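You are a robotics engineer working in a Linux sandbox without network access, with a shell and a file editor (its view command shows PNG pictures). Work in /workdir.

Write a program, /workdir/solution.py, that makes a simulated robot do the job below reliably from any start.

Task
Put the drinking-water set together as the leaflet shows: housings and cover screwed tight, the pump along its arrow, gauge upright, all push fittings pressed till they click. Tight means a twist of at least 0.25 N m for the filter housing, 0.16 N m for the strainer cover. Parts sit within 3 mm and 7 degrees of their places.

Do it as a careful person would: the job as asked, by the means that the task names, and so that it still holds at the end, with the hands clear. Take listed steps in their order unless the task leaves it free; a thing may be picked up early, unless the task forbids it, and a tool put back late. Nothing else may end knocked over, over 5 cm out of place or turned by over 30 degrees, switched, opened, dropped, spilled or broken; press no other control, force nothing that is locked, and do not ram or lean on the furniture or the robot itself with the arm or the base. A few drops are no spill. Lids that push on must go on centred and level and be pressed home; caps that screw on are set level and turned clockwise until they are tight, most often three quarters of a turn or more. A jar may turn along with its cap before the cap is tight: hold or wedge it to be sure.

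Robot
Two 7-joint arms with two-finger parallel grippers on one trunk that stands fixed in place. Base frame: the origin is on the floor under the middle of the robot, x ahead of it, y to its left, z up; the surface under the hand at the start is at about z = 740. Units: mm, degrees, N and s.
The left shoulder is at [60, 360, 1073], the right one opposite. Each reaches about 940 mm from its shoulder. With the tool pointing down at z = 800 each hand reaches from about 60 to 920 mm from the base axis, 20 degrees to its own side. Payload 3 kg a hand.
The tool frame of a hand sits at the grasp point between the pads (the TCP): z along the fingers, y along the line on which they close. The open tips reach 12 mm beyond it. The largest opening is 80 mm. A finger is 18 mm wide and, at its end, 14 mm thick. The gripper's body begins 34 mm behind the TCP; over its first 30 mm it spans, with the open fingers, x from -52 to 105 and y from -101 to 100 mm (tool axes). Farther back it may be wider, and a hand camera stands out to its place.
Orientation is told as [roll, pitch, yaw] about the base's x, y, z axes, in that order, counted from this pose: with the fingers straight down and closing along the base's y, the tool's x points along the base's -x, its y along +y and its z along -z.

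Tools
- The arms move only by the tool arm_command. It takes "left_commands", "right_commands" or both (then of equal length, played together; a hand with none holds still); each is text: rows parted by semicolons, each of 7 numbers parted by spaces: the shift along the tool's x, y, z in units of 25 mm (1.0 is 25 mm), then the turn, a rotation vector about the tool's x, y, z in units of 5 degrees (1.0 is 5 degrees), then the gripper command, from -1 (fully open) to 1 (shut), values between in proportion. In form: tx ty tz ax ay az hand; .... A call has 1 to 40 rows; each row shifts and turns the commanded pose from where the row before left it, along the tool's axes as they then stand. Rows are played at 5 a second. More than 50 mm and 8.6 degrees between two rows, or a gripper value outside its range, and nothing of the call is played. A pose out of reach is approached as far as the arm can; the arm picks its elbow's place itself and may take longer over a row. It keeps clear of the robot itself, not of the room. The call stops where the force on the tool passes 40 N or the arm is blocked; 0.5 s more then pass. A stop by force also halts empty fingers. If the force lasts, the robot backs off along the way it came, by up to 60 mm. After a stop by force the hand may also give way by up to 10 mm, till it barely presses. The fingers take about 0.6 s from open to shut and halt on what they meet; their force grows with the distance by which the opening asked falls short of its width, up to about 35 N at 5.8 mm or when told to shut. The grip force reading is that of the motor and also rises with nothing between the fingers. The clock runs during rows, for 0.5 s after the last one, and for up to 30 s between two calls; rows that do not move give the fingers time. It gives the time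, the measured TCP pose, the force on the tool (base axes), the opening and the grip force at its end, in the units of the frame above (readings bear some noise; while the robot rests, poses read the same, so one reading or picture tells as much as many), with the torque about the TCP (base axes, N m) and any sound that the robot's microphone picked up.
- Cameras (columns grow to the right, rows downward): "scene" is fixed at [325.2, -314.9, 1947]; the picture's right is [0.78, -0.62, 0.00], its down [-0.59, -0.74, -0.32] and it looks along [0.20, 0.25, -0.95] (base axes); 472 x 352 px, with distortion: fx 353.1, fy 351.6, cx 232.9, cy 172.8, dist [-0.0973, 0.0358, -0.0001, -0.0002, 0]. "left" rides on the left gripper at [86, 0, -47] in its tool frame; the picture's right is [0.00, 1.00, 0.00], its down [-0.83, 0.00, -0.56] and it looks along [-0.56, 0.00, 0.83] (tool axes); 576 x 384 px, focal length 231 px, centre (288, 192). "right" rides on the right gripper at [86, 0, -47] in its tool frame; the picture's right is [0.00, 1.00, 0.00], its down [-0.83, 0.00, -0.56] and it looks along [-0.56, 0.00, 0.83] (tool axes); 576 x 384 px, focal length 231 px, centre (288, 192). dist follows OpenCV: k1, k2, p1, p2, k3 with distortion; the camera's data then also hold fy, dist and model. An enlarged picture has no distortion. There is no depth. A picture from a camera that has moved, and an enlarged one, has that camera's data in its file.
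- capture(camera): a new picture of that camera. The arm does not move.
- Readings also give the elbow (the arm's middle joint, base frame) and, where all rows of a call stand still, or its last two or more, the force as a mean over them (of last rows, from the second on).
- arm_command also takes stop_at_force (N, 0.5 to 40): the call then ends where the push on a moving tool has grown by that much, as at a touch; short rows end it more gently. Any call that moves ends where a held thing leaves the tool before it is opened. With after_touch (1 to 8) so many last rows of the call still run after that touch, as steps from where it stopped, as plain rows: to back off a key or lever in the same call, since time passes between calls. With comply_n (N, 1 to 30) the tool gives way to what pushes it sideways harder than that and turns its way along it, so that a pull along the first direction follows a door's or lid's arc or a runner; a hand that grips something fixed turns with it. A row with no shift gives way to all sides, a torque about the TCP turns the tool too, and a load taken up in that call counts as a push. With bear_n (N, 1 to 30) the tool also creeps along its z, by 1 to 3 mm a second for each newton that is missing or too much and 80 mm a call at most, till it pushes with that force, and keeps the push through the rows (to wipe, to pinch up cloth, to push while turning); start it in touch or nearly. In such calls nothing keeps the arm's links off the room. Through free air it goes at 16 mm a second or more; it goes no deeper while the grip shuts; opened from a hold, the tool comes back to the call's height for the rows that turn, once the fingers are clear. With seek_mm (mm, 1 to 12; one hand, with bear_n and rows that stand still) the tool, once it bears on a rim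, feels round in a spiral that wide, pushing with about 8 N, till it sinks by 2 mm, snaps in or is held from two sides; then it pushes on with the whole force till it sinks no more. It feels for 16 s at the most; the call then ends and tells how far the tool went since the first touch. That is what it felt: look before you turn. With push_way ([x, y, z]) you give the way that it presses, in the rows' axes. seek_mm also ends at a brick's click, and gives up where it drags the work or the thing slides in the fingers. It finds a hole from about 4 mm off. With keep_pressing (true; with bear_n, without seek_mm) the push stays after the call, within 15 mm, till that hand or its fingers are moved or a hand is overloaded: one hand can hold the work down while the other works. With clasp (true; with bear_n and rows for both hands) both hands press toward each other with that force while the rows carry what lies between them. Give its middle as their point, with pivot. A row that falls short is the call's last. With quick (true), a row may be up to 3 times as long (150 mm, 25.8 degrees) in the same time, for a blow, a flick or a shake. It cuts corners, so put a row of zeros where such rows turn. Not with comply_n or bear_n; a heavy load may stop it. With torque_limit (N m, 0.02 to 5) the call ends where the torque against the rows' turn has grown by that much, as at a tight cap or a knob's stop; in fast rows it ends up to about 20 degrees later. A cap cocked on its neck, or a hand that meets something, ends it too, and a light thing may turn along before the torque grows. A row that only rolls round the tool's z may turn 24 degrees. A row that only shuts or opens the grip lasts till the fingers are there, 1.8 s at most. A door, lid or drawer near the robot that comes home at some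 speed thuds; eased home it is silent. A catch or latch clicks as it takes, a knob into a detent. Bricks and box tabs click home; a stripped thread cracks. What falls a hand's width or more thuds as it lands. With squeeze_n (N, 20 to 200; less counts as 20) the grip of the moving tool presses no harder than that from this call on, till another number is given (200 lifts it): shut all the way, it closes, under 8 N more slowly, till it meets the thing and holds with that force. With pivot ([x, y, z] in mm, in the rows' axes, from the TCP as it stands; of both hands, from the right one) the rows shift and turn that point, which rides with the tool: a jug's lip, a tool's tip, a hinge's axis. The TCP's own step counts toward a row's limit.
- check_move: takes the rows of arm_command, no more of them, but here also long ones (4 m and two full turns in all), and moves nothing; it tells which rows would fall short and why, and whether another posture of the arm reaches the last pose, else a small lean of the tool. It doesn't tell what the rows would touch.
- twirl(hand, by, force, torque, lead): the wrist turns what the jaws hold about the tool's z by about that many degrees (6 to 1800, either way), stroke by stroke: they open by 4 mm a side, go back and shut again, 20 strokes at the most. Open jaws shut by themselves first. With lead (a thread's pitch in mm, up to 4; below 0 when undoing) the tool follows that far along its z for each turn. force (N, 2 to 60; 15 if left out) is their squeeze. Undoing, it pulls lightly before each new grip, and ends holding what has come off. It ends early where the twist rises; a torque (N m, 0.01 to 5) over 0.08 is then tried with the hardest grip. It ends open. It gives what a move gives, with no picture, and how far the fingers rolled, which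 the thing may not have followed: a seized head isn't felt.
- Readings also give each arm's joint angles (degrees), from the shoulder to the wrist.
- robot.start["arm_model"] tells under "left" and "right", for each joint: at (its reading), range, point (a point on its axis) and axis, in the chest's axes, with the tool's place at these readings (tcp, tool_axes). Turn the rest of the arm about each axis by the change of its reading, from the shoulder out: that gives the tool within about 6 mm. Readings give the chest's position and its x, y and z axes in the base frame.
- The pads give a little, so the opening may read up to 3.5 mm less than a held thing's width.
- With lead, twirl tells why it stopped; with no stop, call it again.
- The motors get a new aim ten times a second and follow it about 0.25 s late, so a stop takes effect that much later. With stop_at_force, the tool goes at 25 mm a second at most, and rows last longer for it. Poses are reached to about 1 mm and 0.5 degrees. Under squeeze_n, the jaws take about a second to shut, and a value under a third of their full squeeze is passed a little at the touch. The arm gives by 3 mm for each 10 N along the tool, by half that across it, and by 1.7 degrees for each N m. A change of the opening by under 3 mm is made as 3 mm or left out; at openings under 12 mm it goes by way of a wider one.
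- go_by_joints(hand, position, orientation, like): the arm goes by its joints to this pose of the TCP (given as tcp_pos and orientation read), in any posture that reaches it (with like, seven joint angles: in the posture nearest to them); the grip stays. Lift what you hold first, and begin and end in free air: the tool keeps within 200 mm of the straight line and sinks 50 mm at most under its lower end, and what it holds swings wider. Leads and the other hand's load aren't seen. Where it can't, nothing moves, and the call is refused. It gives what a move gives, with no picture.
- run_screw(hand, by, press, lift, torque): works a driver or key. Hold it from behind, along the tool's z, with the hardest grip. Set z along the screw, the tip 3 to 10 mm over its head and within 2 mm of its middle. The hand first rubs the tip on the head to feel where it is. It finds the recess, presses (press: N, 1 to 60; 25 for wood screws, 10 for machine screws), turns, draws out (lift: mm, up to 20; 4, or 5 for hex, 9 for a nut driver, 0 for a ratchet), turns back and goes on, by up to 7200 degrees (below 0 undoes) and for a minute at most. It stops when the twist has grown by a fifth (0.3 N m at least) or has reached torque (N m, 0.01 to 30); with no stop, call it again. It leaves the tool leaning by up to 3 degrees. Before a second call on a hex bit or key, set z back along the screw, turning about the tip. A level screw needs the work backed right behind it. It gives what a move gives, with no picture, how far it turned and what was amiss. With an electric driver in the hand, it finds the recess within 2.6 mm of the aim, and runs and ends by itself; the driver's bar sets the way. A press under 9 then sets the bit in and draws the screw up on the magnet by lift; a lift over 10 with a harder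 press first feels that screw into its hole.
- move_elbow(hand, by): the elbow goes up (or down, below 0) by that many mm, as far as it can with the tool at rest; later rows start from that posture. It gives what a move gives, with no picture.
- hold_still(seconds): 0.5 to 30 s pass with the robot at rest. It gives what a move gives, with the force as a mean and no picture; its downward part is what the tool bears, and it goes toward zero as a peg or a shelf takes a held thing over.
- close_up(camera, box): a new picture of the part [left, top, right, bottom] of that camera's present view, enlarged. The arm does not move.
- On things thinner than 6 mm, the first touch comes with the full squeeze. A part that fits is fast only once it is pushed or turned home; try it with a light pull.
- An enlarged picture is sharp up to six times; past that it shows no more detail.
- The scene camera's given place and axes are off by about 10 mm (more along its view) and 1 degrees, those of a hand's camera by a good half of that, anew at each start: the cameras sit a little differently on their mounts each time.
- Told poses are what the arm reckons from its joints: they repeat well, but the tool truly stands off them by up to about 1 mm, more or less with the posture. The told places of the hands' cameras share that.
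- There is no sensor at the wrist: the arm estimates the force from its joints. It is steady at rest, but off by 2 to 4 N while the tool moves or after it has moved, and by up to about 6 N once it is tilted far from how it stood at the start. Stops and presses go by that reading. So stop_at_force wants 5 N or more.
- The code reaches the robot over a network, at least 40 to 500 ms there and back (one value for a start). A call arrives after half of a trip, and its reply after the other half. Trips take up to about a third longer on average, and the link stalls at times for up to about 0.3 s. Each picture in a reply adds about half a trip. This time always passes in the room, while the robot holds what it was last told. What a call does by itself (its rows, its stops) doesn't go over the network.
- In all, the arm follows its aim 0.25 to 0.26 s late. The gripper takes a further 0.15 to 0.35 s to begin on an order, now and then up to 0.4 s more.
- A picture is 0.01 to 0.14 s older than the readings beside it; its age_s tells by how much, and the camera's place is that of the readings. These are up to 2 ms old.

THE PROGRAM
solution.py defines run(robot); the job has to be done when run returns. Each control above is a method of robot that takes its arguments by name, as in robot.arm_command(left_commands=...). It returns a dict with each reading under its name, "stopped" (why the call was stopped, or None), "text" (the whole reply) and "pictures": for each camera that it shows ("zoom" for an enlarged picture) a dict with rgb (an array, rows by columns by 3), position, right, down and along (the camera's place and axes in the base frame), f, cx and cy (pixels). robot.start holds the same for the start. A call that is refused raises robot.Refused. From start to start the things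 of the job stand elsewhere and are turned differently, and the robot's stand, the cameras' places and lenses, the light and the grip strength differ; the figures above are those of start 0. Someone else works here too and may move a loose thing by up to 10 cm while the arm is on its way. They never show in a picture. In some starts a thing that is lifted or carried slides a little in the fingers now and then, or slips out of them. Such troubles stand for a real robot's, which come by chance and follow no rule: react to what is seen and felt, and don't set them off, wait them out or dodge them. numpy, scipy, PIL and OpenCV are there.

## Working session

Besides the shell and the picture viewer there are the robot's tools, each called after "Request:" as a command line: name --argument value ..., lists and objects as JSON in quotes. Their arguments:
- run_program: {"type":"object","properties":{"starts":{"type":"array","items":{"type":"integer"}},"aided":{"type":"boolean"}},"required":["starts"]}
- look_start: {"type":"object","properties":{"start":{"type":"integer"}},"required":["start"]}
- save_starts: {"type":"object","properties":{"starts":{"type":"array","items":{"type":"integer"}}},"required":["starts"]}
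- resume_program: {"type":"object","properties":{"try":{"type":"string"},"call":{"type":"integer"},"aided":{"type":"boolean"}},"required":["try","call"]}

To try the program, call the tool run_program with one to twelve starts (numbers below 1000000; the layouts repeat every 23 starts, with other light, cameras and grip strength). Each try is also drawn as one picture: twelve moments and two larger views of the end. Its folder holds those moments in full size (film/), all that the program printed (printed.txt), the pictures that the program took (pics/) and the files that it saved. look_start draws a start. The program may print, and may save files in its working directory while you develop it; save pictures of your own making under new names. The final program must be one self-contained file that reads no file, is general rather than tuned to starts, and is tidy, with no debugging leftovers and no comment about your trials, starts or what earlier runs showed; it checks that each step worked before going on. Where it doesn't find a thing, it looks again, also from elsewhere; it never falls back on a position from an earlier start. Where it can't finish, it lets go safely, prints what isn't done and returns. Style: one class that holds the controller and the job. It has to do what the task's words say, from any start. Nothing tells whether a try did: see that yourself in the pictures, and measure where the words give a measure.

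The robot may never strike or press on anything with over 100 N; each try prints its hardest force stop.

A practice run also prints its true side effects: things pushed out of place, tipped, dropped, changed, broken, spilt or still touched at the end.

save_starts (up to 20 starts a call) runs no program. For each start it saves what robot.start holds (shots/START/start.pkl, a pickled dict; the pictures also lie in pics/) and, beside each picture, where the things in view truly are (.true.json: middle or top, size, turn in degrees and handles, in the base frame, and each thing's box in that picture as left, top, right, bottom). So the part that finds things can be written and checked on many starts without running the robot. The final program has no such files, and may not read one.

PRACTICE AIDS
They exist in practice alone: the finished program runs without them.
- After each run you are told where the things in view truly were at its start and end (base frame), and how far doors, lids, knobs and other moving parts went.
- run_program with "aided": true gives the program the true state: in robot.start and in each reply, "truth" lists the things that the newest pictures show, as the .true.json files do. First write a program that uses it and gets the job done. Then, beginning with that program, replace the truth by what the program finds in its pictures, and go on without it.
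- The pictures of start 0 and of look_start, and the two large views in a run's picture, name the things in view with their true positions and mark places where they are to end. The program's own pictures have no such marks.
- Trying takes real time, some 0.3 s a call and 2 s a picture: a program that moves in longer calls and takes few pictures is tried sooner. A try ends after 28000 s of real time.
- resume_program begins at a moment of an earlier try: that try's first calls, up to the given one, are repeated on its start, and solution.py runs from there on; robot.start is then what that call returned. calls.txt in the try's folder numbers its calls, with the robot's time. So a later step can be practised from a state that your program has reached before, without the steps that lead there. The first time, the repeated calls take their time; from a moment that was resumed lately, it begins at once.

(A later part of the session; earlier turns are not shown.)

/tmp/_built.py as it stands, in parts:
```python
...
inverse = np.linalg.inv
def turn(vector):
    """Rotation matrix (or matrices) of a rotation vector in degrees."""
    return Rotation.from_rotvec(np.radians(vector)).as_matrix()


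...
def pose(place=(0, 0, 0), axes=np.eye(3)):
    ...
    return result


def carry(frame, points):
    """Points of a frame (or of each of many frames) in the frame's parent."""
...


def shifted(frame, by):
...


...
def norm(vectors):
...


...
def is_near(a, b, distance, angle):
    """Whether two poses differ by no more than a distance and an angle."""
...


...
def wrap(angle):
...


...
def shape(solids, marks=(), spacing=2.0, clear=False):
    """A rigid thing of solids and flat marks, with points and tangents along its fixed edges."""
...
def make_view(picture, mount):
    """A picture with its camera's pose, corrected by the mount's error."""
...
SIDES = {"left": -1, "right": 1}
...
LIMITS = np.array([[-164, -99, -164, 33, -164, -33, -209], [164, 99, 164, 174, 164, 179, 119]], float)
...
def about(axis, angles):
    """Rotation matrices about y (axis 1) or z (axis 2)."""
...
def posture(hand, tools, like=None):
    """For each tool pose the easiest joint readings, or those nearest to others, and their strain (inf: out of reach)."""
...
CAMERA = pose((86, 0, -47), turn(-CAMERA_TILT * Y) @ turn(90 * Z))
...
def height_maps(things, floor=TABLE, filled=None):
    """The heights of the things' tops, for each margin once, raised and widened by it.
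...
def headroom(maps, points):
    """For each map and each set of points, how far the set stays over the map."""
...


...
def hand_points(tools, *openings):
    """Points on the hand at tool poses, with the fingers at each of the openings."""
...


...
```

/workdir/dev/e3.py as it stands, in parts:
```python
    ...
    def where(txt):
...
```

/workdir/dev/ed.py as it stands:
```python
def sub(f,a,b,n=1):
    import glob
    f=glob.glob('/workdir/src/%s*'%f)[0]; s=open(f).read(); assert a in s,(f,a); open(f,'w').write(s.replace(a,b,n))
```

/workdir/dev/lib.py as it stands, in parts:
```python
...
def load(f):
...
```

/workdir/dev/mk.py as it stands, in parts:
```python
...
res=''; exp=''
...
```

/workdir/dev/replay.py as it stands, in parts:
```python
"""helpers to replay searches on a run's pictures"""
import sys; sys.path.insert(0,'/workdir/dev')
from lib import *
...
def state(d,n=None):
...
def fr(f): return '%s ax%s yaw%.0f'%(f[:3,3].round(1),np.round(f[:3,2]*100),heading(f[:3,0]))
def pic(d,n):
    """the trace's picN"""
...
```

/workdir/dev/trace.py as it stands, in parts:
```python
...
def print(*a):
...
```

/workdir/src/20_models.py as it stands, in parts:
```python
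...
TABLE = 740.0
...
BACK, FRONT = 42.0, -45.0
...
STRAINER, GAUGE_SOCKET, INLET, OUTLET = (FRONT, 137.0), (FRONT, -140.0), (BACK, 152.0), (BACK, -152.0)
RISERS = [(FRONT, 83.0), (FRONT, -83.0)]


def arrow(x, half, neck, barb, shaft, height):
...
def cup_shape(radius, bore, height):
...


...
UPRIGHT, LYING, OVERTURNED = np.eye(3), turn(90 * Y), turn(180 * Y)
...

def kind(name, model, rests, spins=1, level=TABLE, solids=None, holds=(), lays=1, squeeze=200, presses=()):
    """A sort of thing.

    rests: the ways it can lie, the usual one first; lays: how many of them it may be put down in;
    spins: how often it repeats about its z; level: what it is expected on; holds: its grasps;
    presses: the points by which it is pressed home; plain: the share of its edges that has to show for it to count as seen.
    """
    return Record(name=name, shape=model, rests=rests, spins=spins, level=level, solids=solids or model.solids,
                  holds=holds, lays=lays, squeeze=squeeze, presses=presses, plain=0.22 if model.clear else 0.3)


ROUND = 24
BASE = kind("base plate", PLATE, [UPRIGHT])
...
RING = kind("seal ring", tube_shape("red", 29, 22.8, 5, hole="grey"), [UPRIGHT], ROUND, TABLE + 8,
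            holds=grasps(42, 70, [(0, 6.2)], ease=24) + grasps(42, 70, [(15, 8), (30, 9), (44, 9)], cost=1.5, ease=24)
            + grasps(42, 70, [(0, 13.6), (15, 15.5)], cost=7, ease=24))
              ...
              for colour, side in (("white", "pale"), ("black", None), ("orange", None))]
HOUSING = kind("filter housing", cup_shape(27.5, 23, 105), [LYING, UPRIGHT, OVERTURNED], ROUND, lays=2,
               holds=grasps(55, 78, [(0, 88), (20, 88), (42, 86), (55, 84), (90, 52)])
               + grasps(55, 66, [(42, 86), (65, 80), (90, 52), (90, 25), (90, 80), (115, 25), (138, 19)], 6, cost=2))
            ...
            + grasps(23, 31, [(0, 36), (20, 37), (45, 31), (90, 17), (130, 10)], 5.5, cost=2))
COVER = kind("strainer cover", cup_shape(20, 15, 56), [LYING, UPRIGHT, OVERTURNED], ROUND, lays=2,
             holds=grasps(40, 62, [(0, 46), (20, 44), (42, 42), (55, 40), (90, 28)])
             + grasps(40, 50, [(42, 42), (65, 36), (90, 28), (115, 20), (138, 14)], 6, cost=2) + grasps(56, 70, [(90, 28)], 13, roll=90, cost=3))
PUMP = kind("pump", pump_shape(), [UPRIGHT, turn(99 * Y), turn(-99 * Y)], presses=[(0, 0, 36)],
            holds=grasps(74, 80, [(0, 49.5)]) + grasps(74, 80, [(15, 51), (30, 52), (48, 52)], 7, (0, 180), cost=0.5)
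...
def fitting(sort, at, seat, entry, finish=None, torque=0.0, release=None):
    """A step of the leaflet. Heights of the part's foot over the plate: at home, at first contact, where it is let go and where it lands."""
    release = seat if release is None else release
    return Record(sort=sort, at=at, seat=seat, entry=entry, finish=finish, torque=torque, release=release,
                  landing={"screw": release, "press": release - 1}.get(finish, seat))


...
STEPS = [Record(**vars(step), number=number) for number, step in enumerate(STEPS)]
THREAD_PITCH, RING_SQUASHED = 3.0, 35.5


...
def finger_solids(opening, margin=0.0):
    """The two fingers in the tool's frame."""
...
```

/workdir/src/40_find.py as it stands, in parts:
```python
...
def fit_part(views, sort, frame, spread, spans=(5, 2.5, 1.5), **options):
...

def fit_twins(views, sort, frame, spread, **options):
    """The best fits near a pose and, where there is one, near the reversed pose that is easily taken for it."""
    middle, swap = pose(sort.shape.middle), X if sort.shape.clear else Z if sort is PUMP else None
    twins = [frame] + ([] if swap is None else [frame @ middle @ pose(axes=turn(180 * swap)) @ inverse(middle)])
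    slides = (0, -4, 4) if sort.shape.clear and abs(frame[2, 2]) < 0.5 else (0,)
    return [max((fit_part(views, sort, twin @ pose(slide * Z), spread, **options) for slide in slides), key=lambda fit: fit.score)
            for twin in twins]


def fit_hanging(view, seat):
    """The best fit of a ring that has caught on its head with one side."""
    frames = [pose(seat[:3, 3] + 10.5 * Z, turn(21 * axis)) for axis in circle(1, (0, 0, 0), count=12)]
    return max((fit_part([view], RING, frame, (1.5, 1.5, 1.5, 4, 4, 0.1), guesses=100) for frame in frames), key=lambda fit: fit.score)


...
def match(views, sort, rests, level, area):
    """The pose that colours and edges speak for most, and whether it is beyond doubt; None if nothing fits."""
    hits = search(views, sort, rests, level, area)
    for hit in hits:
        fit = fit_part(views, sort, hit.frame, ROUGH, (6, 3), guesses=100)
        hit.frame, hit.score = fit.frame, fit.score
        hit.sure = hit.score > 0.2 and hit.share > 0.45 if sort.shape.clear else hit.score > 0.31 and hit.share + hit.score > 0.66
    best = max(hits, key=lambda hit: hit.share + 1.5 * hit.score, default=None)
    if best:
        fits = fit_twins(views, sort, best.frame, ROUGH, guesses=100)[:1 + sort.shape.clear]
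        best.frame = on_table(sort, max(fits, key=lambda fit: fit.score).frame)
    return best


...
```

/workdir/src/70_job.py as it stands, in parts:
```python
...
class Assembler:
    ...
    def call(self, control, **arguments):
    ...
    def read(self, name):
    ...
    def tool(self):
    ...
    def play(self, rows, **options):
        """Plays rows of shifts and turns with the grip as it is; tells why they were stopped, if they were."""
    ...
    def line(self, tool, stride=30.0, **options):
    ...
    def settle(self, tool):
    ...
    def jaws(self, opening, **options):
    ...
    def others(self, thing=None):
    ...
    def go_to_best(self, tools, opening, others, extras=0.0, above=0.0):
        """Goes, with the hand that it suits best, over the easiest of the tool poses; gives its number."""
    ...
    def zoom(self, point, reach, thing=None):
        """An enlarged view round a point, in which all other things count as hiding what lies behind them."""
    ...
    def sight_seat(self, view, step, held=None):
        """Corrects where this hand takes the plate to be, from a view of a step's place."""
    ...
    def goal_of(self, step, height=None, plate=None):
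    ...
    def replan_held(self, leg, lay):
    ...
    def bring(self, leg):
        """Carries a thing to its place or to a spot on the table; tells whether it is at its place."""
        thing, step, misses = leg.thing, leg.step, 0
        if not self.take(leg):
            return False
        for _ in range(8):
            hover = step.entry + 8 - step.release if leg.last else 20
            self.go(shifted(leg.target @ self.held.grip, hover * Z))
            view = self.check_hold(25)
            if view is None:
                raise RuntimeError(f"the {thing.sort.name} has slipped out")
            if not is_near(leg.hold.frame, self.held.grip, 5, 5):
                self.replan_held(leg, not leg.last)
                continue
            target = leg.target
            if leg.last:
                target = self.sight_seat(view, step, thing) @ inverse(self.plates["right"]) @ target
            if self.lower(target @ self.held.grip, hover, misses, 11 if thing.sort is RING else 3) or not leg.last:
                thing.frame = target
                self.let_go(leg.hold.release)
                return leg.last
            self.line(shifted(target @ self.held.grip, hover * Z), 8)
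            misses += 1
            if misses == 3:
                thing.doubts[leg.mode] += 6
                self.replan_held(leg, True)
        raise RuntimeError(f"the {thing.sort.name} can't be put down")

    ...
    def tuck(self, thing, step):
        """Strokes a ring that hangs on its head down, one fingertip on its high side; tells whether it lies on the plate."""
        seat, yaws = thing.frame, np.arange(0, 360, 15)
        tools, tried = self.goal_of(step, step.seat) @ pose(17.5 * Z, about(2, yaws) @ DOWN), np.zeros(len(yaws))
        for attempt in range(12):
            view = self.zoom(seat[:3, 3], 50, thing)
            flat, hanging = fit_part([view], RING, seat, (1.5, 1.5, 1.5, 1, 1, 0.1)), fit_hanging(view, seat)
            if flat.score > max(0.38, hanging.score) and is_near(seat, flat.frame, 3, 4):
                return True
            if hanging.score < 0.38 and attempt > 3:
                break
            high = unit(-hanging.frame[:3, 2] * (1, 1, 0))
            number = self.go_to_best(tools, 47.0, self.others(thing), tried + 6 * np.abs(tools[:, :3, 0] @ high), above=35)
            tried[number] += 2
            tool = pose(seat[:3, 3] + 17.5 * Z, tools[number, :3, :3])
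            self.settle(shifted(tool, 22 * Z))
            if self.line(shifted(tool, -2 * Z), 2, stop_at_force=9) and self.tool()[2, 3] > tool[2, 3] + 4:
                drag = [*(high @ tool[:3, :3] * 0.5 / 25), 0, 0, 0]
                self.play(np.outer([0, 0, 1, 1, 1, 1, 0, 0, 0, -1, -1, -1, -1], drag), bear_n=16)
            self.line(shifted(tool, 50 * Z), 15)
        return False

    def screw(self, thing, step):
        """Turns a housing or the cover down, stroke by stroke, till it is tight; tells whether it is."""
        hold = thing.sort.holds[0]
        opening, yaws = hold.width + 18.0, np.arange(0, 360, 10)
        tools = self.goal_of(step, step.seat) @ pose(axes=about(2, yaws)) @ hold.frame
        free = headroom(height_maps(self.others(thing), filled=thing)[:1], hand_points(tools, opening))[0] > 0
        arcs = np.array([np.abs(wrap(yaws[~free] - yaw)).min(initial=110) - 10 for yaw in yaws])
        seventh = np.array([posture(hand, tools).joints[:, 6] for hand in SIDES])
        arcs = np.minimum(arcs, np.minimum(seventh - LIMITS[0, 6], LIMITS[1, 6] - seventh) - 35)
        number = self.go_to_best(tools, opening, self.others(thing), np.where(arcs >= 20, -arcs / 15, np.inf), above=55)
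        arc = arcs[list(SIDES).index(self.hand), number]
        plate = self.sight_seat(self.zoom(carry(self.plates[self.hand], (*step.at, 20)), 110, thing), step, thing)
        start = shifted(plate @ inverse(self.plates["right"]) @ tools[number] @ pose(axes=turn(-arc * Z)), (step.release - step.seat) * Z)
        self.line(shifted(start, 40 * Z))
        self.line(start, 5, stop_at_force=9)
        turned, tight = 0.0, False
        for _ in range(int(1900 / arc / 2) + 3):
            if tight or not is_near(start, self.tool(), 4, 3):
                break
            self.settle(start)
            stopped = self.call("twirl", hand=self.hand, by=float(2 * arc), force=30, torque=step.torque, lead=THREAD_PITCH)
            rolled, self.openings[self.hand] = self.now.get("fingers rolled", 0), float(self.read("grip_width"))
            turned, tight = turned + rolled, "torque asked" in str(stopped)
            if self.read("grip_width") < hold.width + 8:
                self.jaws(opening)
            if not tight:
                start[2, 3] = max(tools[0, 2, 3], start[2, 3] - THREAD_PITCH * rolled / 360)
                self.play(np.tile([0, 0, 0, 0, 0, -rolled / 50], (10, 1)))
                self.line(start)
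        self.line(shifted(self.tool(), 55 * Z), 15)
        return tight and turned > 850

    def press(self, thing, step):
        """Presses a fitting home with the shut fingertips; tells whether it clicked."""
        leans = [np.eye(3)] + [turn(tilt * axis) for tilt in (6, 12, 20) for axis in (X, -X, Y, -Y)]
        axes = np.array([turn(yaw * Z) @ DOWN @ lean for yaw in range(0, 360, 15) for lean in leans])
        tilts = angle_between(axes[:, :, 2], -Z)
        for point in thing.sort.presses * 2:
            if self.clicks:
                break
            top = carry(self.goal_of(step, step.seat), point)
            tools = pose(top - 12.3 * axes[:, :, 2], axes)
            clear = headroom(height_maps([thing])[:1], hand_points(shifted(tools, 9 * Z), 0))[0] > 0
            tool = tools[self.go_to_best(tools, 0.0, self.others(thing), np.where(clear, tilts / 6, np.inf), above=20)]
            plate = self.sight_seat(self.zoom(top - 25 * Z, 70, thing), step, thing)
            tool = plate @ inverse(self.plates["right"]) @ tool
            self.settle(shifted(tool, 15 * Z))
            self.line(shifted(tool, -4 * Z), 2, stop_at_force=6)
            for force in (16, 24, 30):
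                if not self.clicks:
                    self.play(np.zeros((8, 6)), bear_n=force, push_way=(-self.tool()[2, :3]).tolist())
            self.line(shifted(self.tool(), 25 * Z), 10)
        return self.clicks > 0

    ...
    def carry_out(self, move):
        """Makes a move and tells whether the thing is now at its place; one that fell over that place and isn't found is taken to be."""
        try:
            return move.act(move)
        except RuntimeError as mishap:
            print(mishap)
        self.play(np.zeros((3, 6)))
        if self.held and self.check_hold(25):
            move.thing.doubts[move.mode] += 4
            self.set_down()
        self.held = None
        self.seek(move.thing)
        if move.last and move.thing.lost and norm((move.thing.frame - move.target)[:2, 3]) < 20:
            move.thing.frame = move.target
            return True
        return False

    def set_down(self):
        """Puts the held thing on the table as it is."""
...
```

```bash
cd /workdir && cat > /tmp/e2.py <<'EOF'
import sys; sys.path.insert(0,'/workdir/dev')
from ed import sub
s=open('/workdir/src/70_job.py').read()
old=s[s.index('    def screw(self'):s.index('    def press(self')]
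new='''    def screw(self, thing, step):
        """Turns a housing or the cover down till it is tight, coming anew if the hand is thrown off; tells whether it is."""
        hold, yaws, turned = thing.sort.holds[0], np.arange(0, 360, 10), 0.0
        tools, opening = self.goal_of(step) @ pose(axes=about(2, yaws)) @ hold.frame, hold.width + 18.0
        lowest = shifted(tools, (step.seat - step.release) * Z)
        free = headroom(height_maps(self.others(thing), filled=thing)[:1], hand_points(lowest, opening))[0] > 0
        arcs = np.array([np.abs(wrap(yaws[~free] - yaw)).min(initial=110) - 10 for yaw in yaws])
        seventh = np.array([posture(hand, lowest).joints[:, 6] for hand in SIDES])
        arcs = np.minimum(arcs, np.minimum(seventh - LIMITS[0, 6], LIMITS[1, 6] - seventh) - 35)
        extras = np.where(arcs >= 20, -arcs / 15, np.inf)
        for _ in range(5):
            number = self.go_to_best(lowest, opening, self.others(thing), extras, above=55)
            extras[:, number] += 1
            arc = arcs[list(SIDES).index(self.hand), number]
            plate = self.sight_seat(self.zoom(carry(self.plates[self.hand], (*step.at, 20)), 110, thing), step, thing)
            turned, tight = self.wind(step, plate @ inverse(self.plates["right"]) @ tools[number] @ pose(axes=turn(-arc * Z)), 2 * arc, turned)
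            self.line(shifted(self.tool(), 55 * Z), 15)
            if tight and turned > 0.8 * step.turns:
                return True
        return False

    def wind(self, step, top, stroke, turned):
        """Comes down round a cup and turns it stroke by stroke, following its thread; gives its whole turn and whether it is tight."""
        def start():
            return shifted(top, -THREAD_PITCH * min(turned, step.turns) / 360 * Z)

        opening = self.openings[self.hand]
        self.line(shifted(start(), 40 * Z))
        self.line(start(), 5, stop_at_force=9)
        while turned < 2 * step.turns and is_near(start(), self.tool(), 4, 3):
            self.settle(start())
            stopped = self.call("twirl", hand=self.hand, by=float(stroke), force=15, torque=step.torque, lead=THREAD_PITCH)
            rolled, self.openings[self.hand] = self.now.get("fingers rolled", 0), float(self.read("grip_width"))
            turned += rolled
            astray = norm((self.tool() - top)[:2, 3]) > 3.5
            if astray or self.openings[self.hand] < opening - 10:
                self.jaws(opening)
            if astray or "torque asked" in str(stopped) or rolled < 3:
                return turned, "torque asked" in str(stopped)
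            self.play(np.tile([0, 0, 0, 0, 0, -rolled / 50], (10, 1)))
            self.line(start())
        return turned, False

'''
sub('70',old,new)
sub('20','''                  landing={"screw": release, "press": release - 1}.get(finish, seat))''','''                  landing={"screw": release, "press": release - 1}.get(finish, seat), turns=360 * (release - seat) / THREAD_PITCH)''')
sub('20','''THREAD_PITCH, RING_SQUASHED = 3.0, 35.5
''','')
sub('20','''RISERS = [(FRONT, 83.0), (FRONT, -83.0)]
''','''RISERS = [(FRONT, 83.0), (FRONT, -83.0)]
THREAD_PITCH, RING_SQUASHED = 3.0, 35.5
''')
sub('70','''            tool = pose(seat[:3, 3] + 17.5 * Z, tools[number, :3, :3])
''','''            tool = pose(seat[:3, 3] + 17.5 * Z - high, tools[number, :3, :3])
''')
sub('70','''* 0.5 / 25), 0, 0, 0]''','''* 0.7 / 25), 0, 0, 0]''')
EOF
python3 /tmp/e2.py; grep -n "twirl" runs/050_start35/trace.txt | cut -c1-220 | tail -8; sed -n '/def bring/,/def lower/p' src/70_job.py >/dev/null; awk '/> mount.* 6 filter/{p=1} p{print}' runs/041_start4/trace.txt | head -0; grep -n "filter housing\|lower\|replan" runs/049_start*/trace.txt | grep -B2 -A6 "lower False" | cut -c1-240 | head -50
```

```text
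runs/049_start26/trace.txt:221:  > bring t=633 c=390 filter housing right 48h>42l mode 29 cost 1.9 last True from [416.2   4.5 767.5] ax[-50.  87.   0.] yaw120 to [ 712.6 -150.   778.4] ax[  0.  -0. 100.] yaw120
runs/049_start26/trace.txt:230:  > bring t=644 c=395 filter housing right 35l>55h mode 32 cost 4.5 last True from [358.7  91.9 768. ] ax[ 50. -86.   0.] yaw-60 to [ 712.6 -150.   778.4] ax[  0.  -0. 100.] yaw120
runs/049_start26/trace.txt:246:    < lower False off [ 0.7 -0.6 80.4] F [-3.  -0.8 -1.4]
runs/049_start26/trace.txt:255:    < lower False off [ 0.5 -0.5 80.2] F [-2.5 -1.3 -1.7]
runs/049_start26/trace.txt:264:    < lower False off [-0.5  0.3 80.1] F [-0.1 -0.8 -1.3]
runs/049_start26/trace.txt:265:    > replan_held t=734 c=440 grip off [-0.8 -0.  -0.5] [-0.2  2.  -0.3]
runs/049_start26/trace.txt:266:    < replan_held False
runs/049_start26/trace.txt:273:    < lower False off [ 0.  -0.6  3.8] F [-3.6 -2.1 -2.3]
runs/049_start26/trace.txt:275:  > bring t=770 c=454 filter housing right 0>0 mode 25 cost 0.3 last True from [390. -40. 740.] ax[ -0.  -0. 100.] yaw180 to [ 712.6 -150.   778.4] ax[  0.  -0. 100.] yaw60
runs/049_start26/trace.txt:287:    < lower False off [ 0.   0.5 76.9] F [-1.4 -1.  -0.4]
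runs/049_start26/trace.txt:296:    < lower False off [ 0.8  0.5 76.2] F [-0.9 -1.3  1.3]
runs/049_start26/trace.txt:305:    < lower False off [ 0.1  0.5 76.4] F [-1.4 -1.   0.5]
runs/049_start26/trace.txt:306:    > replan_held t=857 c=499 grip off [ 0.2  0.1 -0.8] [ 0.1  0.3 -0. ]
runs/049_start26/trace.txt:307:    < replan_held False
runs/049_start26/trace.txt:311:    > replan_held t=866 c=503 grip off [  0.3  -0.1 -69. ] [179.9   0.    0.5]
runs/049_start26/trace.txt:312:the filter housing sits badly in the fingers
runs/049_start26/trace.txt:318:    < lower True off [1.1 0.2 0.1] F [-1.7 -3.   0.5]
runs/049_start26/trace.txt:319:  > seek t=885 c=516 filter housing
--
runs/049_start42/trace.txt:286:    < lower True off [-0.3 -0.4 -1.1] F [0.5 1.  2. ]
runs/049_start42/trace.txt:314:    < lower True off [ 0.  -0.2 -1. ] F [-0.2  0.9 -1.1]
runs/049_start42/trace.txt:338:    < lower False off [-0.1 -0.6  7.3] F [-3.2  0.2  1. ]
runs/049_start42/trace.txt:344:    < lower True off [-0.7 -0.7 -3.3] F [-3.4  1.8  1.3]
runs/049_start42/trace.txt:364:    < lower True off [-0.3 -0.1 -3. ] F [-2.6  1.6  1.1]
runs/049_start42/trace.txt:389:    < lower True off [-0.8  0.5  0.5] F [-0.8  0.4  1. ]
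runs/049_start42/trace.txt:407:    < lower True off [ 0.8 -0.8 -2.2] F [ 5.6 -4.   2.6]
runs/049_start42/trace.txt:436:    < lower True off [-0.1  0.3 -0.1] F [1.8 0.8 0.4]
runs/049_start42/trace.txt:445:    < lower True off [-0.1 -0.8 -2.7] F [-1.6 -0.3 -1.4]
```

```bash
cd /workdir && sed -n 221,350p runs/049_start26/trace.txt | cut -c1-200 | grep -v "arm_command\|plate score"
```

```text
  > bring t=633 c=390 filter housing right 48h>42l mode 29 cost 1.9 last True from [416.2   4.5 767.5] ax[-50.  87.   0.] yaw120 to [ 712.6 -150.   778.4] ax[  0.  -0. 100.] yaw120
      fit pic64  score 0.21 n597 [-1.6  1.   0.  -0.1 -0.1 -0.6]
      fit pic64  score 0.22 n595 [-3.1  3.8 -0.7 -0.  -0.  -0.5]
      fit pic64  score 0.21 n597 [-0.3 -2.4  0.3 -0.1 -0.1  0.4]
      fit pic64  score 0.36 n597 [-4.9 -3.5  0.6 -0.1 -0.1  0.2]
      fit pic64  score 0.20 n597 [-0.4 -4.1  0.2  0.   0.  -3.6]
      fit pic64  score 0.22 n597 [-1.   0.4 -1.2  0.2  0.1 -0.1]
    < take False [358.7  91.9 768. ] ax[ 50. -86.   0.] yaw-60 w 77.5
  < bring False
  > bring t=644 c=395 filter housing right 35l>55h mode 32 cost 4.5 last True from [358.7  91.9 768. ] ax[ 50. -86.   0.] yaw-60 to [ 712.6 -150.   778.4] ax[  0.  -0. 100.] yaw120
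      fit pic65  score 0.43 n570 [ 1.  -1.9  0.3 -0.2 -0.1 -0.1]
      fit pic65  score 0.33 n559 [ 0.3 -0.6 -0.2 -0.3 -0.1 -0. ]
      fit pic65  score 0.43 n570 [-1.   1.6  0.3 -0.2 -0.1 -0.1]
      fit pic65  score 0.46 n571 [-0.1 -0.1  0.4 -0.1 -0.1 -0. ]
      fit pic65  score 0.46 n571 [-2.1  3.4  0.4 -0.1 -0.1 -0. ]
      fit pic65  score 0.46 n571 [ 1.9 -3.6  0.4 -0.1 -0.1 -0. ]
    < take True [359.7  90.1 768.1] ax[ 50. -87.   1.] yaw-62 w 55.7
    fit pic66  score 0.54 n318 [ 0.8  0.2  0.6  0.  -0.8  0. ]
    fit pic66  score 0.44 n342 [-1.   0.2  2.   0.2 -1.   0.2]
    fit pic66  score 0.42 n325 [-0.8  0.2  2.5 -0.  -1.3 -0. ]
    < lower False off [ 0.7 -0.6 80.4] F [-3.  -0.8 -1.4]
    fit pic67  score 0.52 n318 [-0.2 -0.3 -0.2  0.1 -0.3  0.1]
    fit pic67  score 0.44 n342 [-2.  -0.3  0.9  0.1 -1.   0.2]
    fit pic67  score 0.52 n319 [-0.2 -0.3 -0.2  0.1 -0.3  0.1]
    < lower False off [ 0.5 -0.5 80.2] F [-2.5 -1.3 -1.7]
    fit pic68  score 0.51 n321 [ 0.2  0.   0.3  0.1 -0.9  0.2]
    fit pic68  score 0.49 n342 [-1.5 -0.1  1.7  0.2 -0.8  0.3]
    fit pic68  score 0.51 n321 [ 0.2  0.   0.3  0.2 -0.9  0.2]
    < lower False off [-0.5  0.3 80.1] F [-0.1 -0.8 -1.3]
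    > replan_held t=734 c=440 grip off [-0.8 -0.  -0.5] [-0.2  2.  -0.3]
    < replan_held False
    fit pic69  score 0.44 n323 [ 0.2 -0.   0.3 -0.  -0.9 -0. ]
    fit pic69  score 0.40 n344 [-1.5 -0.   1.5  0.1 -1.4  0.1]
    fit pic69  score 0.44 n323 [ 0.2 -0.   0.3 -0.  -0.9 -0. ]
    < lower False off [ 0.  -0.6  3.8] F [-3.6 -2.1 -2.3]
  < bring False
  > bring t=770 c=454 filter housing right 0>0 mode 25 cost 0.3 last True from [390. -40. 740.] ax[ -0.  -0. 100.] yaw180 to [ 712.6 -150.   778.4] ax[  0.  -0. 100.] yaw60
      fit pic70  score 0.44 n597 [-1.3  0.3  0.1  0.2  0.1  3.2]
      fit pic70  score 0.48 n597 [-1.3 -0.1 -0.9  0.2  0.1  1.7]
    < take True [388.7 -39.5 740.1] ax[  0.  -0. 100.] yaw-177 w 55.3
    fit pic71  score 0.46 n537 [-0.1 -0.1 -0.5  0.1  0.3  0. ]
    fit pic71  score 0.49 n537 [-0.3 -0.1  0.3  0.3  0.7  0.1]
    fit pic71  score 0.43 n516 [-0.7  0.  -1.7  0.4  1.2 -0.1]
    < lower False off [ 0.   0.5 76.9] F [-1.4 -1.  -0.4]
    fit pic72  score 0.47 n533 [ 0.3  0.   0.1 -0.1 -0.1  0. ]
    fit pic72  score 0.48 n530 [ 2.1 -0.  -0.6  0.2 -0.5  0. ]
    fit pic72  score 0.44 n519 [-1.5  0.4 -0.1 -0.   1.4  0. ]
    < lower False off [ 0.8  0.5 76.2] F [-0.9 -1.3  1.3]
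    fit pic73  score 0.48 n508 [-0.3 -0.  -0.6  0.  -0.5  0. ]
    fit pic73  score 0.49 n520 [-0.4 -0.1  0.1  0.  -0.  -0.1]
    fit pic73  score 0.43 n514 [-2.3  0.3 -0.6  0.1  1.  -0.1]
    < lower False off [ 0.1  0.5 76.4] F [-1.4 -1.   0.5]
    > replan_held t=857 c=499 grip off [ 0.2  0.1 -0.8] [ 0.1  0.3 -0. ]
    < replan_held False
    fit pic74  score 0.47 n511 [ 0.3  0.1 -1.2  0.1 -0.1  0. ]
    fit pic74  score 0.53 n525 [ 0.3  0.1 -0.5  0.1  0.3 -0.1]
    fit pic74  score 0.47 n509 [ 0.6  0.1 -1.9 -0.  -1.2 -0. ]
    > replan_held t=866 c=503 grip off [  0.3  -0.1 -69. ] [179.9   0.    0.5]
the filter housing sits badly in the fingers
  fit pic75  score 0.52 n524 [ 0.   0.   0.1 -0.  -0.  -0. ]
  fit pic75  score 0.46 n512 [ 0.1 -0.  -0.4  0.  -0.  -0. ]
  fit pic75  score 0.52 n524 [ 0.   0.   0.1 -0.  -0.  -0. ]
  > set_down t=870 c=505 
    < lower True off [1.1 0.2 0.1] F [-1.7 -3.   0.5]
  > seek t=885 c=516 filter housing
looking for the filter housing
    > look_round t=885 c=516 [564.5  84.9 740. ]
    match filter housing 0.45 0.37 True [565.2  84.4 846. ] ax[  -0.   -0. -100.] yaw-174
    > look_round t=892 c=521 [565.2  84.4 846. ]
    match filter housing 0.48 0.37 True [565.3  84.4 846.2] ax[  -0.    0. -100.] yaw-173
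  < seek False [565.3  84.4 846.2] ax[  -0.    0. -100.] yaw-173
  > bring t=902 c=525 filter housing right 42l>48h mode 48 cost 11.1 last False from [565.3  84.4 846.2] ax[  -0.    0. -100.] yaw-173 to [416.2 -85.5 767.5] ax[-50.  87.   0.] yaw119
      fit pic80  score 0.55 n464 [ 0.5 -0.9 -0.6  0.2  0.2 -0.1]
      fit pic80  score 0.49 n495 [-0.9  0.   0.3 -0.4 -0.5 -0.1]
    < take True [565.9  83.3 845.6] ax[  -0.    0. -100.] yaw-173 w 55.5
    fit pic81  score 0.48 n523 [ 0.1 -0.   1.  -0.1  0.1  0.1]
    fit pic81  score 0.42 n524 [ 2.8  0.1  1.9  0.1  0.6 -0.1]
    fit pic81  score 0.49 n524 [-2.3  0.3 -2.   0.1 -0.1 -0.1]
    fit pic81  score 0.41 n492 [-0.9  0.3 -1.1  0.1 -0.5 -0.1]
    fit pic81  score 0.35 n526 [-1.2  0.5 -1.2  0.3 -0.1 -0.3]
    fit pic81  score 0.43 n475 [ 1.3  0.2  0.1  0.  -0.9 -0. ]
    fit pic81  score 0.48 n523 [ 0.1 -0.1  1.  -0.1  0.1  0. ]
    < lower True off [-0.3  0.3  0.6] F [-2.1  0.1  0.8]
  < bring False
  > bring t=949 c=549 filter housing right 48h>42l mode 29 cost 1.9 last True from [416.2 -85.5 767.5] ax[-50.  87.   0.] yaw119 to [ 712.6 -150.   778.4] ax[  0.  -0. 100.] yaw120
      fit pic82  score 0.46 n595 [ 0.8  1.1  1.4  0.1  0.  -0.1]
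      fit pic82  score 0.46 n595 [-1.2  4.5  1.4  0.1  0.  -0.1]
      fit pic82  score 0.46 n595 [ 2.8 -2.4  1.4  0.1  0.  -0.1]
      fit pic82  score 0.37 n597 [ 1.9 -0.8  1.4 -0.1 -0.1 -0.1]
      fit pic82  score 0.33 n597 [ 2.9 -3.  -0.1  0.1  0.1 -0.4]
      fit pic82  score 0.35 n597 [ 0.8  1.  -1.6 -0.1 -0.   0.7]
    < take True [416.9 -84.4 768.8] ax[-50.  87.   0.] yaw121 w 55.9
    fit pic83  score 0.54 n506 [-0.3  0.1  0.6 -0.2  1.   0.2]
```

```bash
cd /workdir && cat > /tmp/e3.py <<'EOF'
import sys; sys.path.insert(0,'/workdir/dev')
from ed import sub
s=open('/workdir/src/40_find.py').read()
old=s[s.index('def fit_twins('):s.index('def fit_hanging(')]
new='''def best_of(fits):
    return max(fits, key=lambda fit: fit.score)


def fit_twins(views, sort, frame, spread, **options):
    """The best fit near a pose and, for a thing that is easily taken for its reverse, the best one near the reversed pose."""
    def fit_near(guess):
        return fit_part(views, sort, guess, spread, **options)

    if sort.twin is None:
        return [fit_near(frame)]
    slides = (0, -4, 4) if sort.shape.clear and abs(frame[2, 2]) < 0.5 else (0,)
    fits = [best_of(fit_near(twin @ pose(slide * Z)) for slide in slides) for twin in (frame, frame @ sort.twin)]
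    return [best_of([own, fit_near(other.frame @ sort.twin)]) for own, other in (fits, fits[::-1])]


'''
sub('40',old,new)
sub('40','''    return max((fit_part([view], RING, frame, (1.5, 1.5, 1.5, 4, 4, 0.1), guesses=100) for frame in frames), key=lambda fit: fit.score)''',
'''    return best_of(fit_part([view], RING, frame, (1.5, 1.5, 1.5, 4, 4, 0.1), guesses=100) for frame in frames)''')
sub('40','''max(fits, key=lambda fit: fit.score).frame)''','''best_of(fits).frame)''')
s=open('/workdir/src/20_models.py').read()
old=s[s.index('def kind('):s.index('ROUND = 24')]
new='''def kind(name, model, rests, spins=1, level=TABLE, solids=None, holds=(), lays=1, squeeze=200, presses=(), twin=None):
    """A sort of thing.

    rests: the ways it can lie, the usual one first; lays: how many of them it may be put down in;
    spins: how often it repeats about its z; level: what it is expected on; holds: its grasps;
    presses: the points by which it is pressed home; twin: an axis about which it looks much the same after half a turn.
    Its record also tells, as plain, the share of its edges that has to show for it to count as seen.
    """
    twin = None if twin is None else pose(model.middle, turn(180 * twin)) @ pose(-model.middle)
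    return Record(name=name, shape=model, rests=rests, spins=spins, level=level, solids=solids or model.solids,
                  holds=holds, lays=lays, squeeze=squeeze, presses=presses, twin=twin, plain=0.22 if model.clear else 0.3)


'''
sub('20',old,new)
sub('20','''cup_shape(27.5, 23, 105), [LYING, UPRIGHT, OVERTURNED], ROUND, lays=2,''','''cup_shape(27.5, 23, 105), [LYING, UPRIGHT, OVERTURNED], ROUND, lays=2, twin=X,''')
sub('20','''cup_shape(20, 15, 56), [LYING, UPRIGHT, OVERTURNED], ROUND, lays=2,''','''cup_shape(20, 15, 56), [LYING, UPRIGHT, OVERTURNED], ROUND, lays=2, twin=X,''')
sub('20','''presses=[(0, 0, 36)],''','''presses=[(0, 0, 36)], twin=Z,''')
sub('70','''            self.line(shifted(target @ self.held.grip, hover * Z), 8)
            misses += 1
            if misses == 3:
''','''            short = (self.tool() - target @ self.held.grip)[2, 3]
            self.line(shifted(target @ self.held.grip, hover * Z), 8)
            misses += 1
            if misses == 2 and thing.sort.shape.clear and short > 30:
                print(f"the {thing.sort.name} seems to be upside down")
                self.held.grip, thing.lead = thing.sort.twin @ self.held.grip, 0.2
                self.replan_held(leg, True)
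            elif misses == 3:
''')
sub('70','''            self.set_down()
        self.held = None
''','''            self.set_down()
            return False
        self.held = None
''')
EOF
python3 /tmp/e3.py; cat > /tmp/t2.py <<'EOF'
import sys; sys.path.insert(0,'/workdir/dev')
from replay import *
d='049_start26'; s=state(d)
v=make_view(load(pic(d,64)),s.mounts['right']); v.blockers=[(finger_solids(78,1.5),v.told@inverse(CAMERA))]
f=pose((416.2,4.5,767.5),turn(120*Z)@LYING)
for x in fit_twins([v],HOUSING,f,(4,4,.7,.3,.3,5)): print(x.score,fr(x.frame))
EOF
python3 /tmp/t2.py; python3 dev/mk.py
```

```text
0.46022637880640804 [410.3   3.  768. ] ax[-50.  87.   0.] yaw121
0.3607488821544698 [358.7  91.9 768. ] ax[ 50. -86.   0.] yaw-60
```

Request:
run_program --starts '[58,23,34,36,39,40]'

```text
start 58: the program ran to its end; ended at 1685 s after 801 calls; force stops 0; side effects: none; picture: runs/054_start58/film.png
truly, at the start (base frame, mm): seal ring middle [638.0, 411.0, 750.0], turned -99.0 degrees; white cartridge middle [594.0, 206.0, 775.0], turned -51.0 degrees; seal ring middle [727.0, 397.0, 750.0], turned -99.0 degrees; black cartridge middle [469.0, 139.0, 775.0], turned 102.0 degrees; seal ring middle [816.0, 383.0, 750.0], turned -99.0 degrees; orange cartridge middle [454.0, 13.0, 775.0], turned -32.0 degrees; strainer mesh middle [656.0, 301.0, 757.0], turned 11.0 degrees; filter housing middle [827.0, -300.0, 792.0], turned -85.0 degrees; filter housing middle [817.0, -200.0, 768.0], turned 43.0 degrees; filter housing middle [816.0, 48.0, 768.0], turned 98.0 degrees; strainer cover middle [509.0, -63.0, 760.0], turned 140.0 degrees; water pump middle [800.0, -468.0, 765.0], turned 175.0 degrees; link pipe middle [461.0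, -162.0, 748.0], turned 19.0 degrees; blue hose tail middle [659.0, -440.0, 749.0], turned -172.0 degrees; link pipe middle [709.0, -351.0, 748.0], turned 166.0 degrees; green hose tail middle [703.0, -283.0, 749.0], turned -79.0 degrees
truly, at the end (base frame, mm): seal ring middle [712.0, -50.0, 766.0], turned 133.0 degrees; white cartridge middle [712.0, 38.0, 819.0], turned -75.0 degrees; seal ring middle [713.0, -138.0, 766.0], turned 77.0 degrees; black cartridge middle [712.0, -50.0, 819.0], turned -17.0 degrees; seal ring middle [712.0, 37.0, 766.0], turned -165.0 degrees; orange cartridge middle [712.0, -139.0, 819.0], turned -174.0 degrees; strainer mesh middle [625.0, 88.0, 795.0], turned -18.0 degrees; filter housing middle [712.0, 38.0, 821.0], turned -62.0 degrees; filter housing middle [712.0, -50.0, 821.0], turned -71.0 degrees; filter housing middle [712.0, -138.0, 821.0], turned -85.0 degrees; strainer cover middle [625.0, 87.0, 792.0], turned 78.0 degrees; water pump middle [625.0, -50.0, 789.0], turned -90.0 degrees; link pipe middle [625.0, 5.0, 820.0], turned 90.0 degrees; blue hose tail middle [712.0, 102.0, 794.0], turned -24.0 degrees; link pipe middle [625.0, -106.0, 820.0], turned 90.0 degrees; green hose tail middle [712.0, -202.0, 794.0], turned -166.0 degrees
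the set is together
cpu 87 calls 801

start 23: the program ran to its end; ended at 1591 s after 910 calls; force stops 0; side effects: none; picture: runs/054_start23/film.png
truly, at the start (base frame, mm): seal ring middle [522.0, 329.0, 750.0], turned -96.0 degrees; white cartridge middle [604.0, 225.0, 775.0], turned -85.0 degrees; seal ring middle [612.0, 319.0, 750.0], turned -96.0 degrees; black cartridge middle [384.0, 249.0, 775.0], turned -12.0 degrees; seal ring middle [701.0, 309.0, 750.0], turned -96.0 degrees; orange cartridge middle [819.0, 322.0, 775.0], turned -74.0 degrees; strainer mesh middle [583.0, 463.0, 757.0], turned 6.0 degrees; filter housing middle [918.0, -346.0, 768.0], turned 166.0 degrees; filter housing middle [815.0, -208.0, 768.0], turned -89.0 degrees; filter housing middle [466.0, 149.0, 768.0], turned 35.0 degrees; strainer cover middle [528.0, -16.0, 760.0], turned -29.0 degrees; water pump middle [715.0, -421.0, 765.0], turned -146.0 degrees; link pipe middle [449.0, -337.0, 748.0], turned -78.0 degrees; blue hose tail middle [456.0, -80.0, 749.0], turned 45.0 degrees; link pipe middle [890.0, -476.0, 748.0], turned 110.0 degrees; green hose tail middle [817.0, -488.0, 749.0], turned 60.0 degrees
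truly, at the end (base frame, mm): seal ring middle [712.0, 37.0, 766.0], turned 138.0 degrees; white cartridge middle [712.0, 37.0, 819.0], turned -89.0 degrees; seal ring middle [712.0, -51.0, 766.0], turned 115.0 degrees; black cartridge middle [713.0, -50.0, 819.0], turned -155.0 degrees; seal ring middle [711.0, -138.0, 766.0], turned 88.0 degrees; orange cartridge middle [713.0, -138.0, 819.0], turned -146.0 degrees; strainer mesh middle [625.0, 88.0, 795.0], turned -39.0 degrees; filter housing middle [712.0, -138.0, 821.0], turned -69.0 degrees; filter housing middle [712.0, -50.0, 821.0], turned -63.0 degrees; filter housing middle [712.0, 38.0, 821.0], turned 73.0 degrees; strainer cover middle [625.0, 87.0, 792.0], turned 90.0 degrees; water pump middle [625.0, -50.0, 789.0], turned -90.0 degrees; link pipe middle [625.0, 5.0, 820.0], turned 90.0 degrees; blue hose tail middle [712.0, 102.0, 794.0], turned -10.0 degrees; link pipe middle [625.0, -106.0, 820.0], turned 90.0 degrees; green hose tail middle [712.0, -202.0, 794.0], turned -155.0 degrees
the arm was stopped: stopped (right hand): the held thing left the tool; the commanded pose is now the measured one
looking for the pump
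looking for the pump
the set is together
cpu 104 calls 910

start 34: the program ran to its end; ended at 1755 s after 977 calls; force stops 0; side effects: none; picture: runs/054_start34/film.png
truly, at the start (base frame, mm): seal ring middle [503.0, 308.0, 750.0], turned -93.0 degrees; white cartridge middle [697.0, 140.0, 775.0], turned 90.0 degrees; seal ring middle [593.0, 303.0, 750.0], turned -93.0 degrees; black cartridge middle [587.0, 405.0, 775.0], turned -91.0 degrees; seal ring middle [683.0, 299.0, 750.0], turned -93.0 degrees; orange cartridge middle [862.0, 271.0, 775.0], turned -64.0 degrees; strainer mesh middle [793.0, 268.0, 757.0], turned 143.0 degrees; filter housing middle [819.0, -527.0, 768.0], turned 133.0 degrees; filter housing middle [874.0, -377.0, 768.0], turned 56.0 degrees; filter housing middle [569.0, 206.0, 768.0], turned 149.0 degrees; strainer cover middle [546.0, -17.0, 760.0], turned -98.0 degrees; water pump middle [443.0, -103.0, 765.0], turned -28.0 degrees; link pipe middle [473.0, -550.0, 748.0], turned -99.0 degrees; blue hose tail middle [697.0, -347.0, 749.0], turned -87.0 degrees; link pipe middle [471.0, -227.0, 748.0], turned -25.0 degrees; green hose tail middle [720.0, -427.0, 749.0], turned 168.0 degrees
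truly, at the end (base frame, mm): seal ring middle [712.0, -13.0, 766.0], turned -152.0 degrees; white cartridge middle [712.0, -13.0, 819.0], turned 90.0 degrees; seal ring middle [712.0, -100.0, 766.0], turned 103.0 degrees; black cartridge middle [712.0, -101.0, 819.0], turned -57.0 degrees; seal ring middle [713.0, -188.0, 766.0], turned 49.0 degrees; orange cartridge middle [712.0, -189.0, 819.0], turned -100.0 degrees; strainer mesh middle [625.0, 38.0, 795.0], turned 128.0 degrees; filter housing middle [712.0, -188.0, 821.0], turned -90.0 degrees; filter housing middle [712.0, -100.0, 821.0], turned -61.0 degrees; filter housing middle [712.0, -12.0, 821.0], turned 80.0 degrees; strainer cover middle [625.0, 37.0, 792.0], turned 79.0 degrees; water pump middle [625.0, -100.0, 789.0], turned -90.0 degrees; link pipe middle [625.0, -45.0, 820.0], turned 90.0 degrees; blue hose tail middle [712.0, 52.0, 794.0], turned -16.0 degrees; link pipe middle [625.0, -156.0, 820.0], turned 90.0 degrees; green hose tail middle [712.0, -252.0, 794.0], turned -167.0 degrees
the arm was stopped: stopped in row 4 (left hand): the held thing left the tool; the commanded pose is now the measured one
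looking for the black cartridge
the arm was stopped: stopped in row 4 (left hand): the held thing left the tool; the commanded pose is now the measured one
looking for the filter housing
the arm was stopped: stopped in row 4 (right hand): the held thing left the tool; the commanded pose is now the measured one
looking for the filter housing
the arm was stopped: stopped (right hand): the held thing left the tool; the commanded pose is now the measured one
looking for the link pipe
the set is together
cpu 93 calls 977

start 36: the program ran to its end; ended at 1497 s after 877 calls; force stops 0; side effects: none; picture: runs/054_start36/film.png
truly, at the start (base frame, mm): seal ring middle [550.0, 354.0, 750.0], turned -63.0 degrees; white cartridge middle [471.0, 88.0, 775.0], turned 98.0 degrees; seal ring middle [631.0, 394.0, 750.0], turned -63.0 degrees; black cartridge middle [824.0, 182.0, 775.0], turned -93.0 degrees; seal ring middle [711.0, 435.0, 750.0], turned -63.0 degrees; orange cartridge middle [493.0, 25.0, 775.0], turned 75.0 degrees; strainer mesh middle [534.0, 138.0, 757.0], turned -95.0 degrees; filter housing middle [766.0, -485.0, 768.0], turned -91.0 degrees; filter housing middle [826.0, -334.0, 768.0], turned -95.0 degrees; filter housing middle [670.0, 251.0, 768.0], turned 101.0 degrees; strainer cover middle [397.0, 81.0, 760.0], turned 141.0 degrees; water pump middle [811.0, -70.0, 765.0], turned -130.0 degrees; link pipe middle [424.0, -491.0, 748.0], turned -4.0 degrees; blue hose tail middle [424.0, -32.0, 749.0], turned -130.0 degrees; link pipe middle [707.0, -296.0, 748.0], turned 9.0 degrees; green hose tail middle [397.0, -342.0, 749.0], turned -13.0 degrees
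truly, at the end (base frame, mm): seal ring middle [712.0, 39.0, 766.0], turned 162.0 degrees; white cartridge middle [712.0, 38.0, 819.0], turned 54.0 degrees; seal ring middle [712.0, -50.0, 766.0], turned 136.0 degrees; black cartridge middle [713.0, -50.0, 819.0], turned -99.0 degrees; seal ring middle [713.0, -138.0, 766.0], turned 80.0 degrees; orange cartridge middle [713.0, -138.0, 819.0], turned -54.0 degrees; strainer mesh middle [626.0, 87.0, 795.0], turned -101.0 degrees; filter housing middle [712.0, -50.0, 821.0], turned -50.0 degrees; filter housing middle [712.0, -138.0, 821.0], turned -73.0 degrees; filter housing middle [712.0, 38.0, 821.0], turned 54.0 degrees; strainer cover middle [625.0, 87.0, 792.0], turned 89.0 degrees; water pump middle [625.0, -50.0, 789.0], turned -90.0 degrees; link pipe middle [625.0, 5.0, 820.0], turned 90.0 degrees; blue hose tail middle [712.0, 102.0, 794.0], turned -15.0 degrees; link pipe middle [625.0, -106.0, 820.0], turned 90.0 degrees; green hose tail middle [712.0, -202.0, 794.0], turned -165.0 degrees
the arm was stopped: stopped in row 5 (left hand): the held thing left the tool; the commanded pose is now the measured one
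looking for the filter housing
looking for the pump
the set is together
cpu 90 calls 877

start 39: the program ran to its end; ended at 450 s after 268 calls; force stops 0; side effects: wf seal1 is still touched; picture: runs/054_start39/film.png
truly, at the start (base frame, mm): seal ring middle [565.0, 355.0, 750.0], turned -90.0 degrees; white cartridge middle [541.0, 425.0, 775.0], turned -101.0 degrees; seal ring middle [655.0, 355.0, 750.0], turned -90.0 degrees; black cartridge middle [443.0, -27.0, 775.0], turned 78.0 degrees; seal ring middle [745.0, 355.0, 750.0], turned -90.0 degrees; orange cartridge middle [618.0, 190.0, 775.0], turned 137.0 degrees; strainer mesh middle [824.0, 418.0, 757.0], turned -65.0 degrees; filter housing middle [798.0, -320.0, 768.0], turned -67.0 degrees; filter housing middle [924.0, -421.0, 768.0], turned 76.0 degrees; filter housing middle [815.0, 272.0, 768.0], turned -19.0 degrees; strainer cover middle [489.0, 170.0, 760.0], turned -82.0 degrees; water pump middle [407.0, -158.0, 765.0], turned -90.0 degrees; link pipe middle [409.0, -374.0, 748.0], turned 103.0 degrees; blue hose tail middle [536.0, -2.0, 749.0], turned -170.0 degrees; link pipe middle [686.0, -395.0, 748.0], turned -18.0 degrees; green hose tail middle [509.0, -292.0, 749.0], turned 25.0 degrees
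truly, at the end (base frame, mm): seal ring middle [577.0, 358.0, 750.0], turned -88.0 degrees; white cartridge middle [541.0, 425.0, 775.0], turned -101.0 degrees; seal ring middle [379.0, 532.0, 1072.0], turned -91.0 degrees; black cartridge middle [443.0, -27.0, 775.0], turned 78.0 degrees; seal ring middle [750.0, 349.0, 750.0], turned -84.0 degrees; orange cartridge middle [618.0, 190.0, 775.0], turned 137.0 degrees; strainer mesh middle [824.0, 418.0, 757.0], turned -65.0 degrees; filter housing middle [798.0, -320.0, 768.0], turned -67.0 degrees; filter housing middle [924.0, -421.0, 768.0], turned 76.0 degrees; filter housing middle [815.0, 272.0, 768.0], turned -19.0 degrees; strainer cover middle [489.0, 170.0, 760.0], turned -82.0 degrees; water pump middle [407.0, -158.0, 765.0], turned -90.0 degrees; link pipe middle [409.0, -374.0, 748.0], turned 103.0 degrees; blue hose tail middle [536.0, -2.0, 749.0], turned -170.0 degrees; link pipe middle [686.0, -395.0, 748.0], turned -18.0 degrees; green hose tail middle [509.0, -292.0, 749.0], turned 25.0 degrees
looking for the seal ring
stopped: the seal ring can't be brought to its place
not done: seal ring, seal ring, seal ring, white cartridge, black cartridge, orange cartridge, filter housing, filter housing, filter housing, strainer mesh, strainer cover, pump, link pipe, link pipe, blue hose tail, green hose tail, gauge
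cpu 65 calls 268

start 40: the program ran to its end; ended at 1571 s after 896 calls; force stops 2, the hardest at 40 N; side effects: none; picture: runs/054_start40/film.png
truly, at the start (base frame, mm): seal ring middle [557.0, 268.0, 750.0], turned -95.0 degrees; white cartridge middle [462.0, 19.0, 775.0], turned -175.0 degrees; seal ring middle [646.0, 260.0, 750.0], turned -95.0 degrees; black cartridge middle [469.0, 232.0, 775.0], turned 10.0 degrees; seal ring middle [736.0, 252.0, 750.0], turned -95.0 degrees; orange cartridge middle [532.0, -146.0, 775.0], turned -179.0 degrees; strainer mesh middle [403.0, 42.0, 757.0], turned -111.0 degrees; filter housing middle [958.0, -408.0, 768.0], turned -21.0 degrees; filter housing middle [800.0, -633.0, 768.0], turned -39.0 degrees; filter housing middle [590.0, 147.0, 768.0], turned -168.0 degrees; strainer cover middle [736.0, 369.0, 760.0], turned -149.0 degrees; water pump middle [760.0, -426.0, 765.0], turned 169.0 degrees; link pipe middle [461.0, -364.0, 748.0], turned 170.0 degrees; blue hose tail middle [469.0, -486.0, 749.0], turned -91.0 degrees; link pipe middle [685.0, -562.0, 748.0], turned 139.0 degrees; green hose tail middle [455.0, -148.0, 749.0], turned -59.0 degrees
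truly, at the end (base frame, mm): seal ring middle [711.0, -238.0, 766.0], turned 2.0 degrees; white cartridge middle [712.0, -63.0, 819.0], turned 80.0 degrees; seal ring middle [711.0, -150.0, 766.0], turned 88.0 degrees; black cartridge middle [712.0, -150.0, 819.0], turned -149.0 degrees; seal ring middle [711.0, -62.0, 766.0], turned -177.0 degrees; orange cartridge middle [711.0, -238.0, 819.0], turned 166.0 degrees; strainer mesh middle [625.0, -13.0, 795.0], turned -106.0 degrees; filter housing middle [712.0, -238.0, 821.0], turned -91.0 degrees; filter housing middle [712.0, -150.0, 821.0], turned -62.0 degrees; filter housing middle [712.0, -62.0, 821.0], turned 89.0 degrees; strainer cover middle [625.0, -13.0, 792.0], turned 149.0 degrees; water pump middle [625.0, -150.0, 789.0], turned -90.0 degrees; link pipe middle [625.0, -95.0, 820.0], turned 90.0 degrees; blue hose tail middle [712.0, 2.0, 794.0], turned -17.0 degrees; link pipe middle [625.0, -206.0, 820.0], turned 90.0 degrees; green hose tail middle [712.0, -302.0, 794.0], turned -162.0 degrees
looking for the seal ring
looking for the strainer cover
the set is together
cpu 114 calls 896
```

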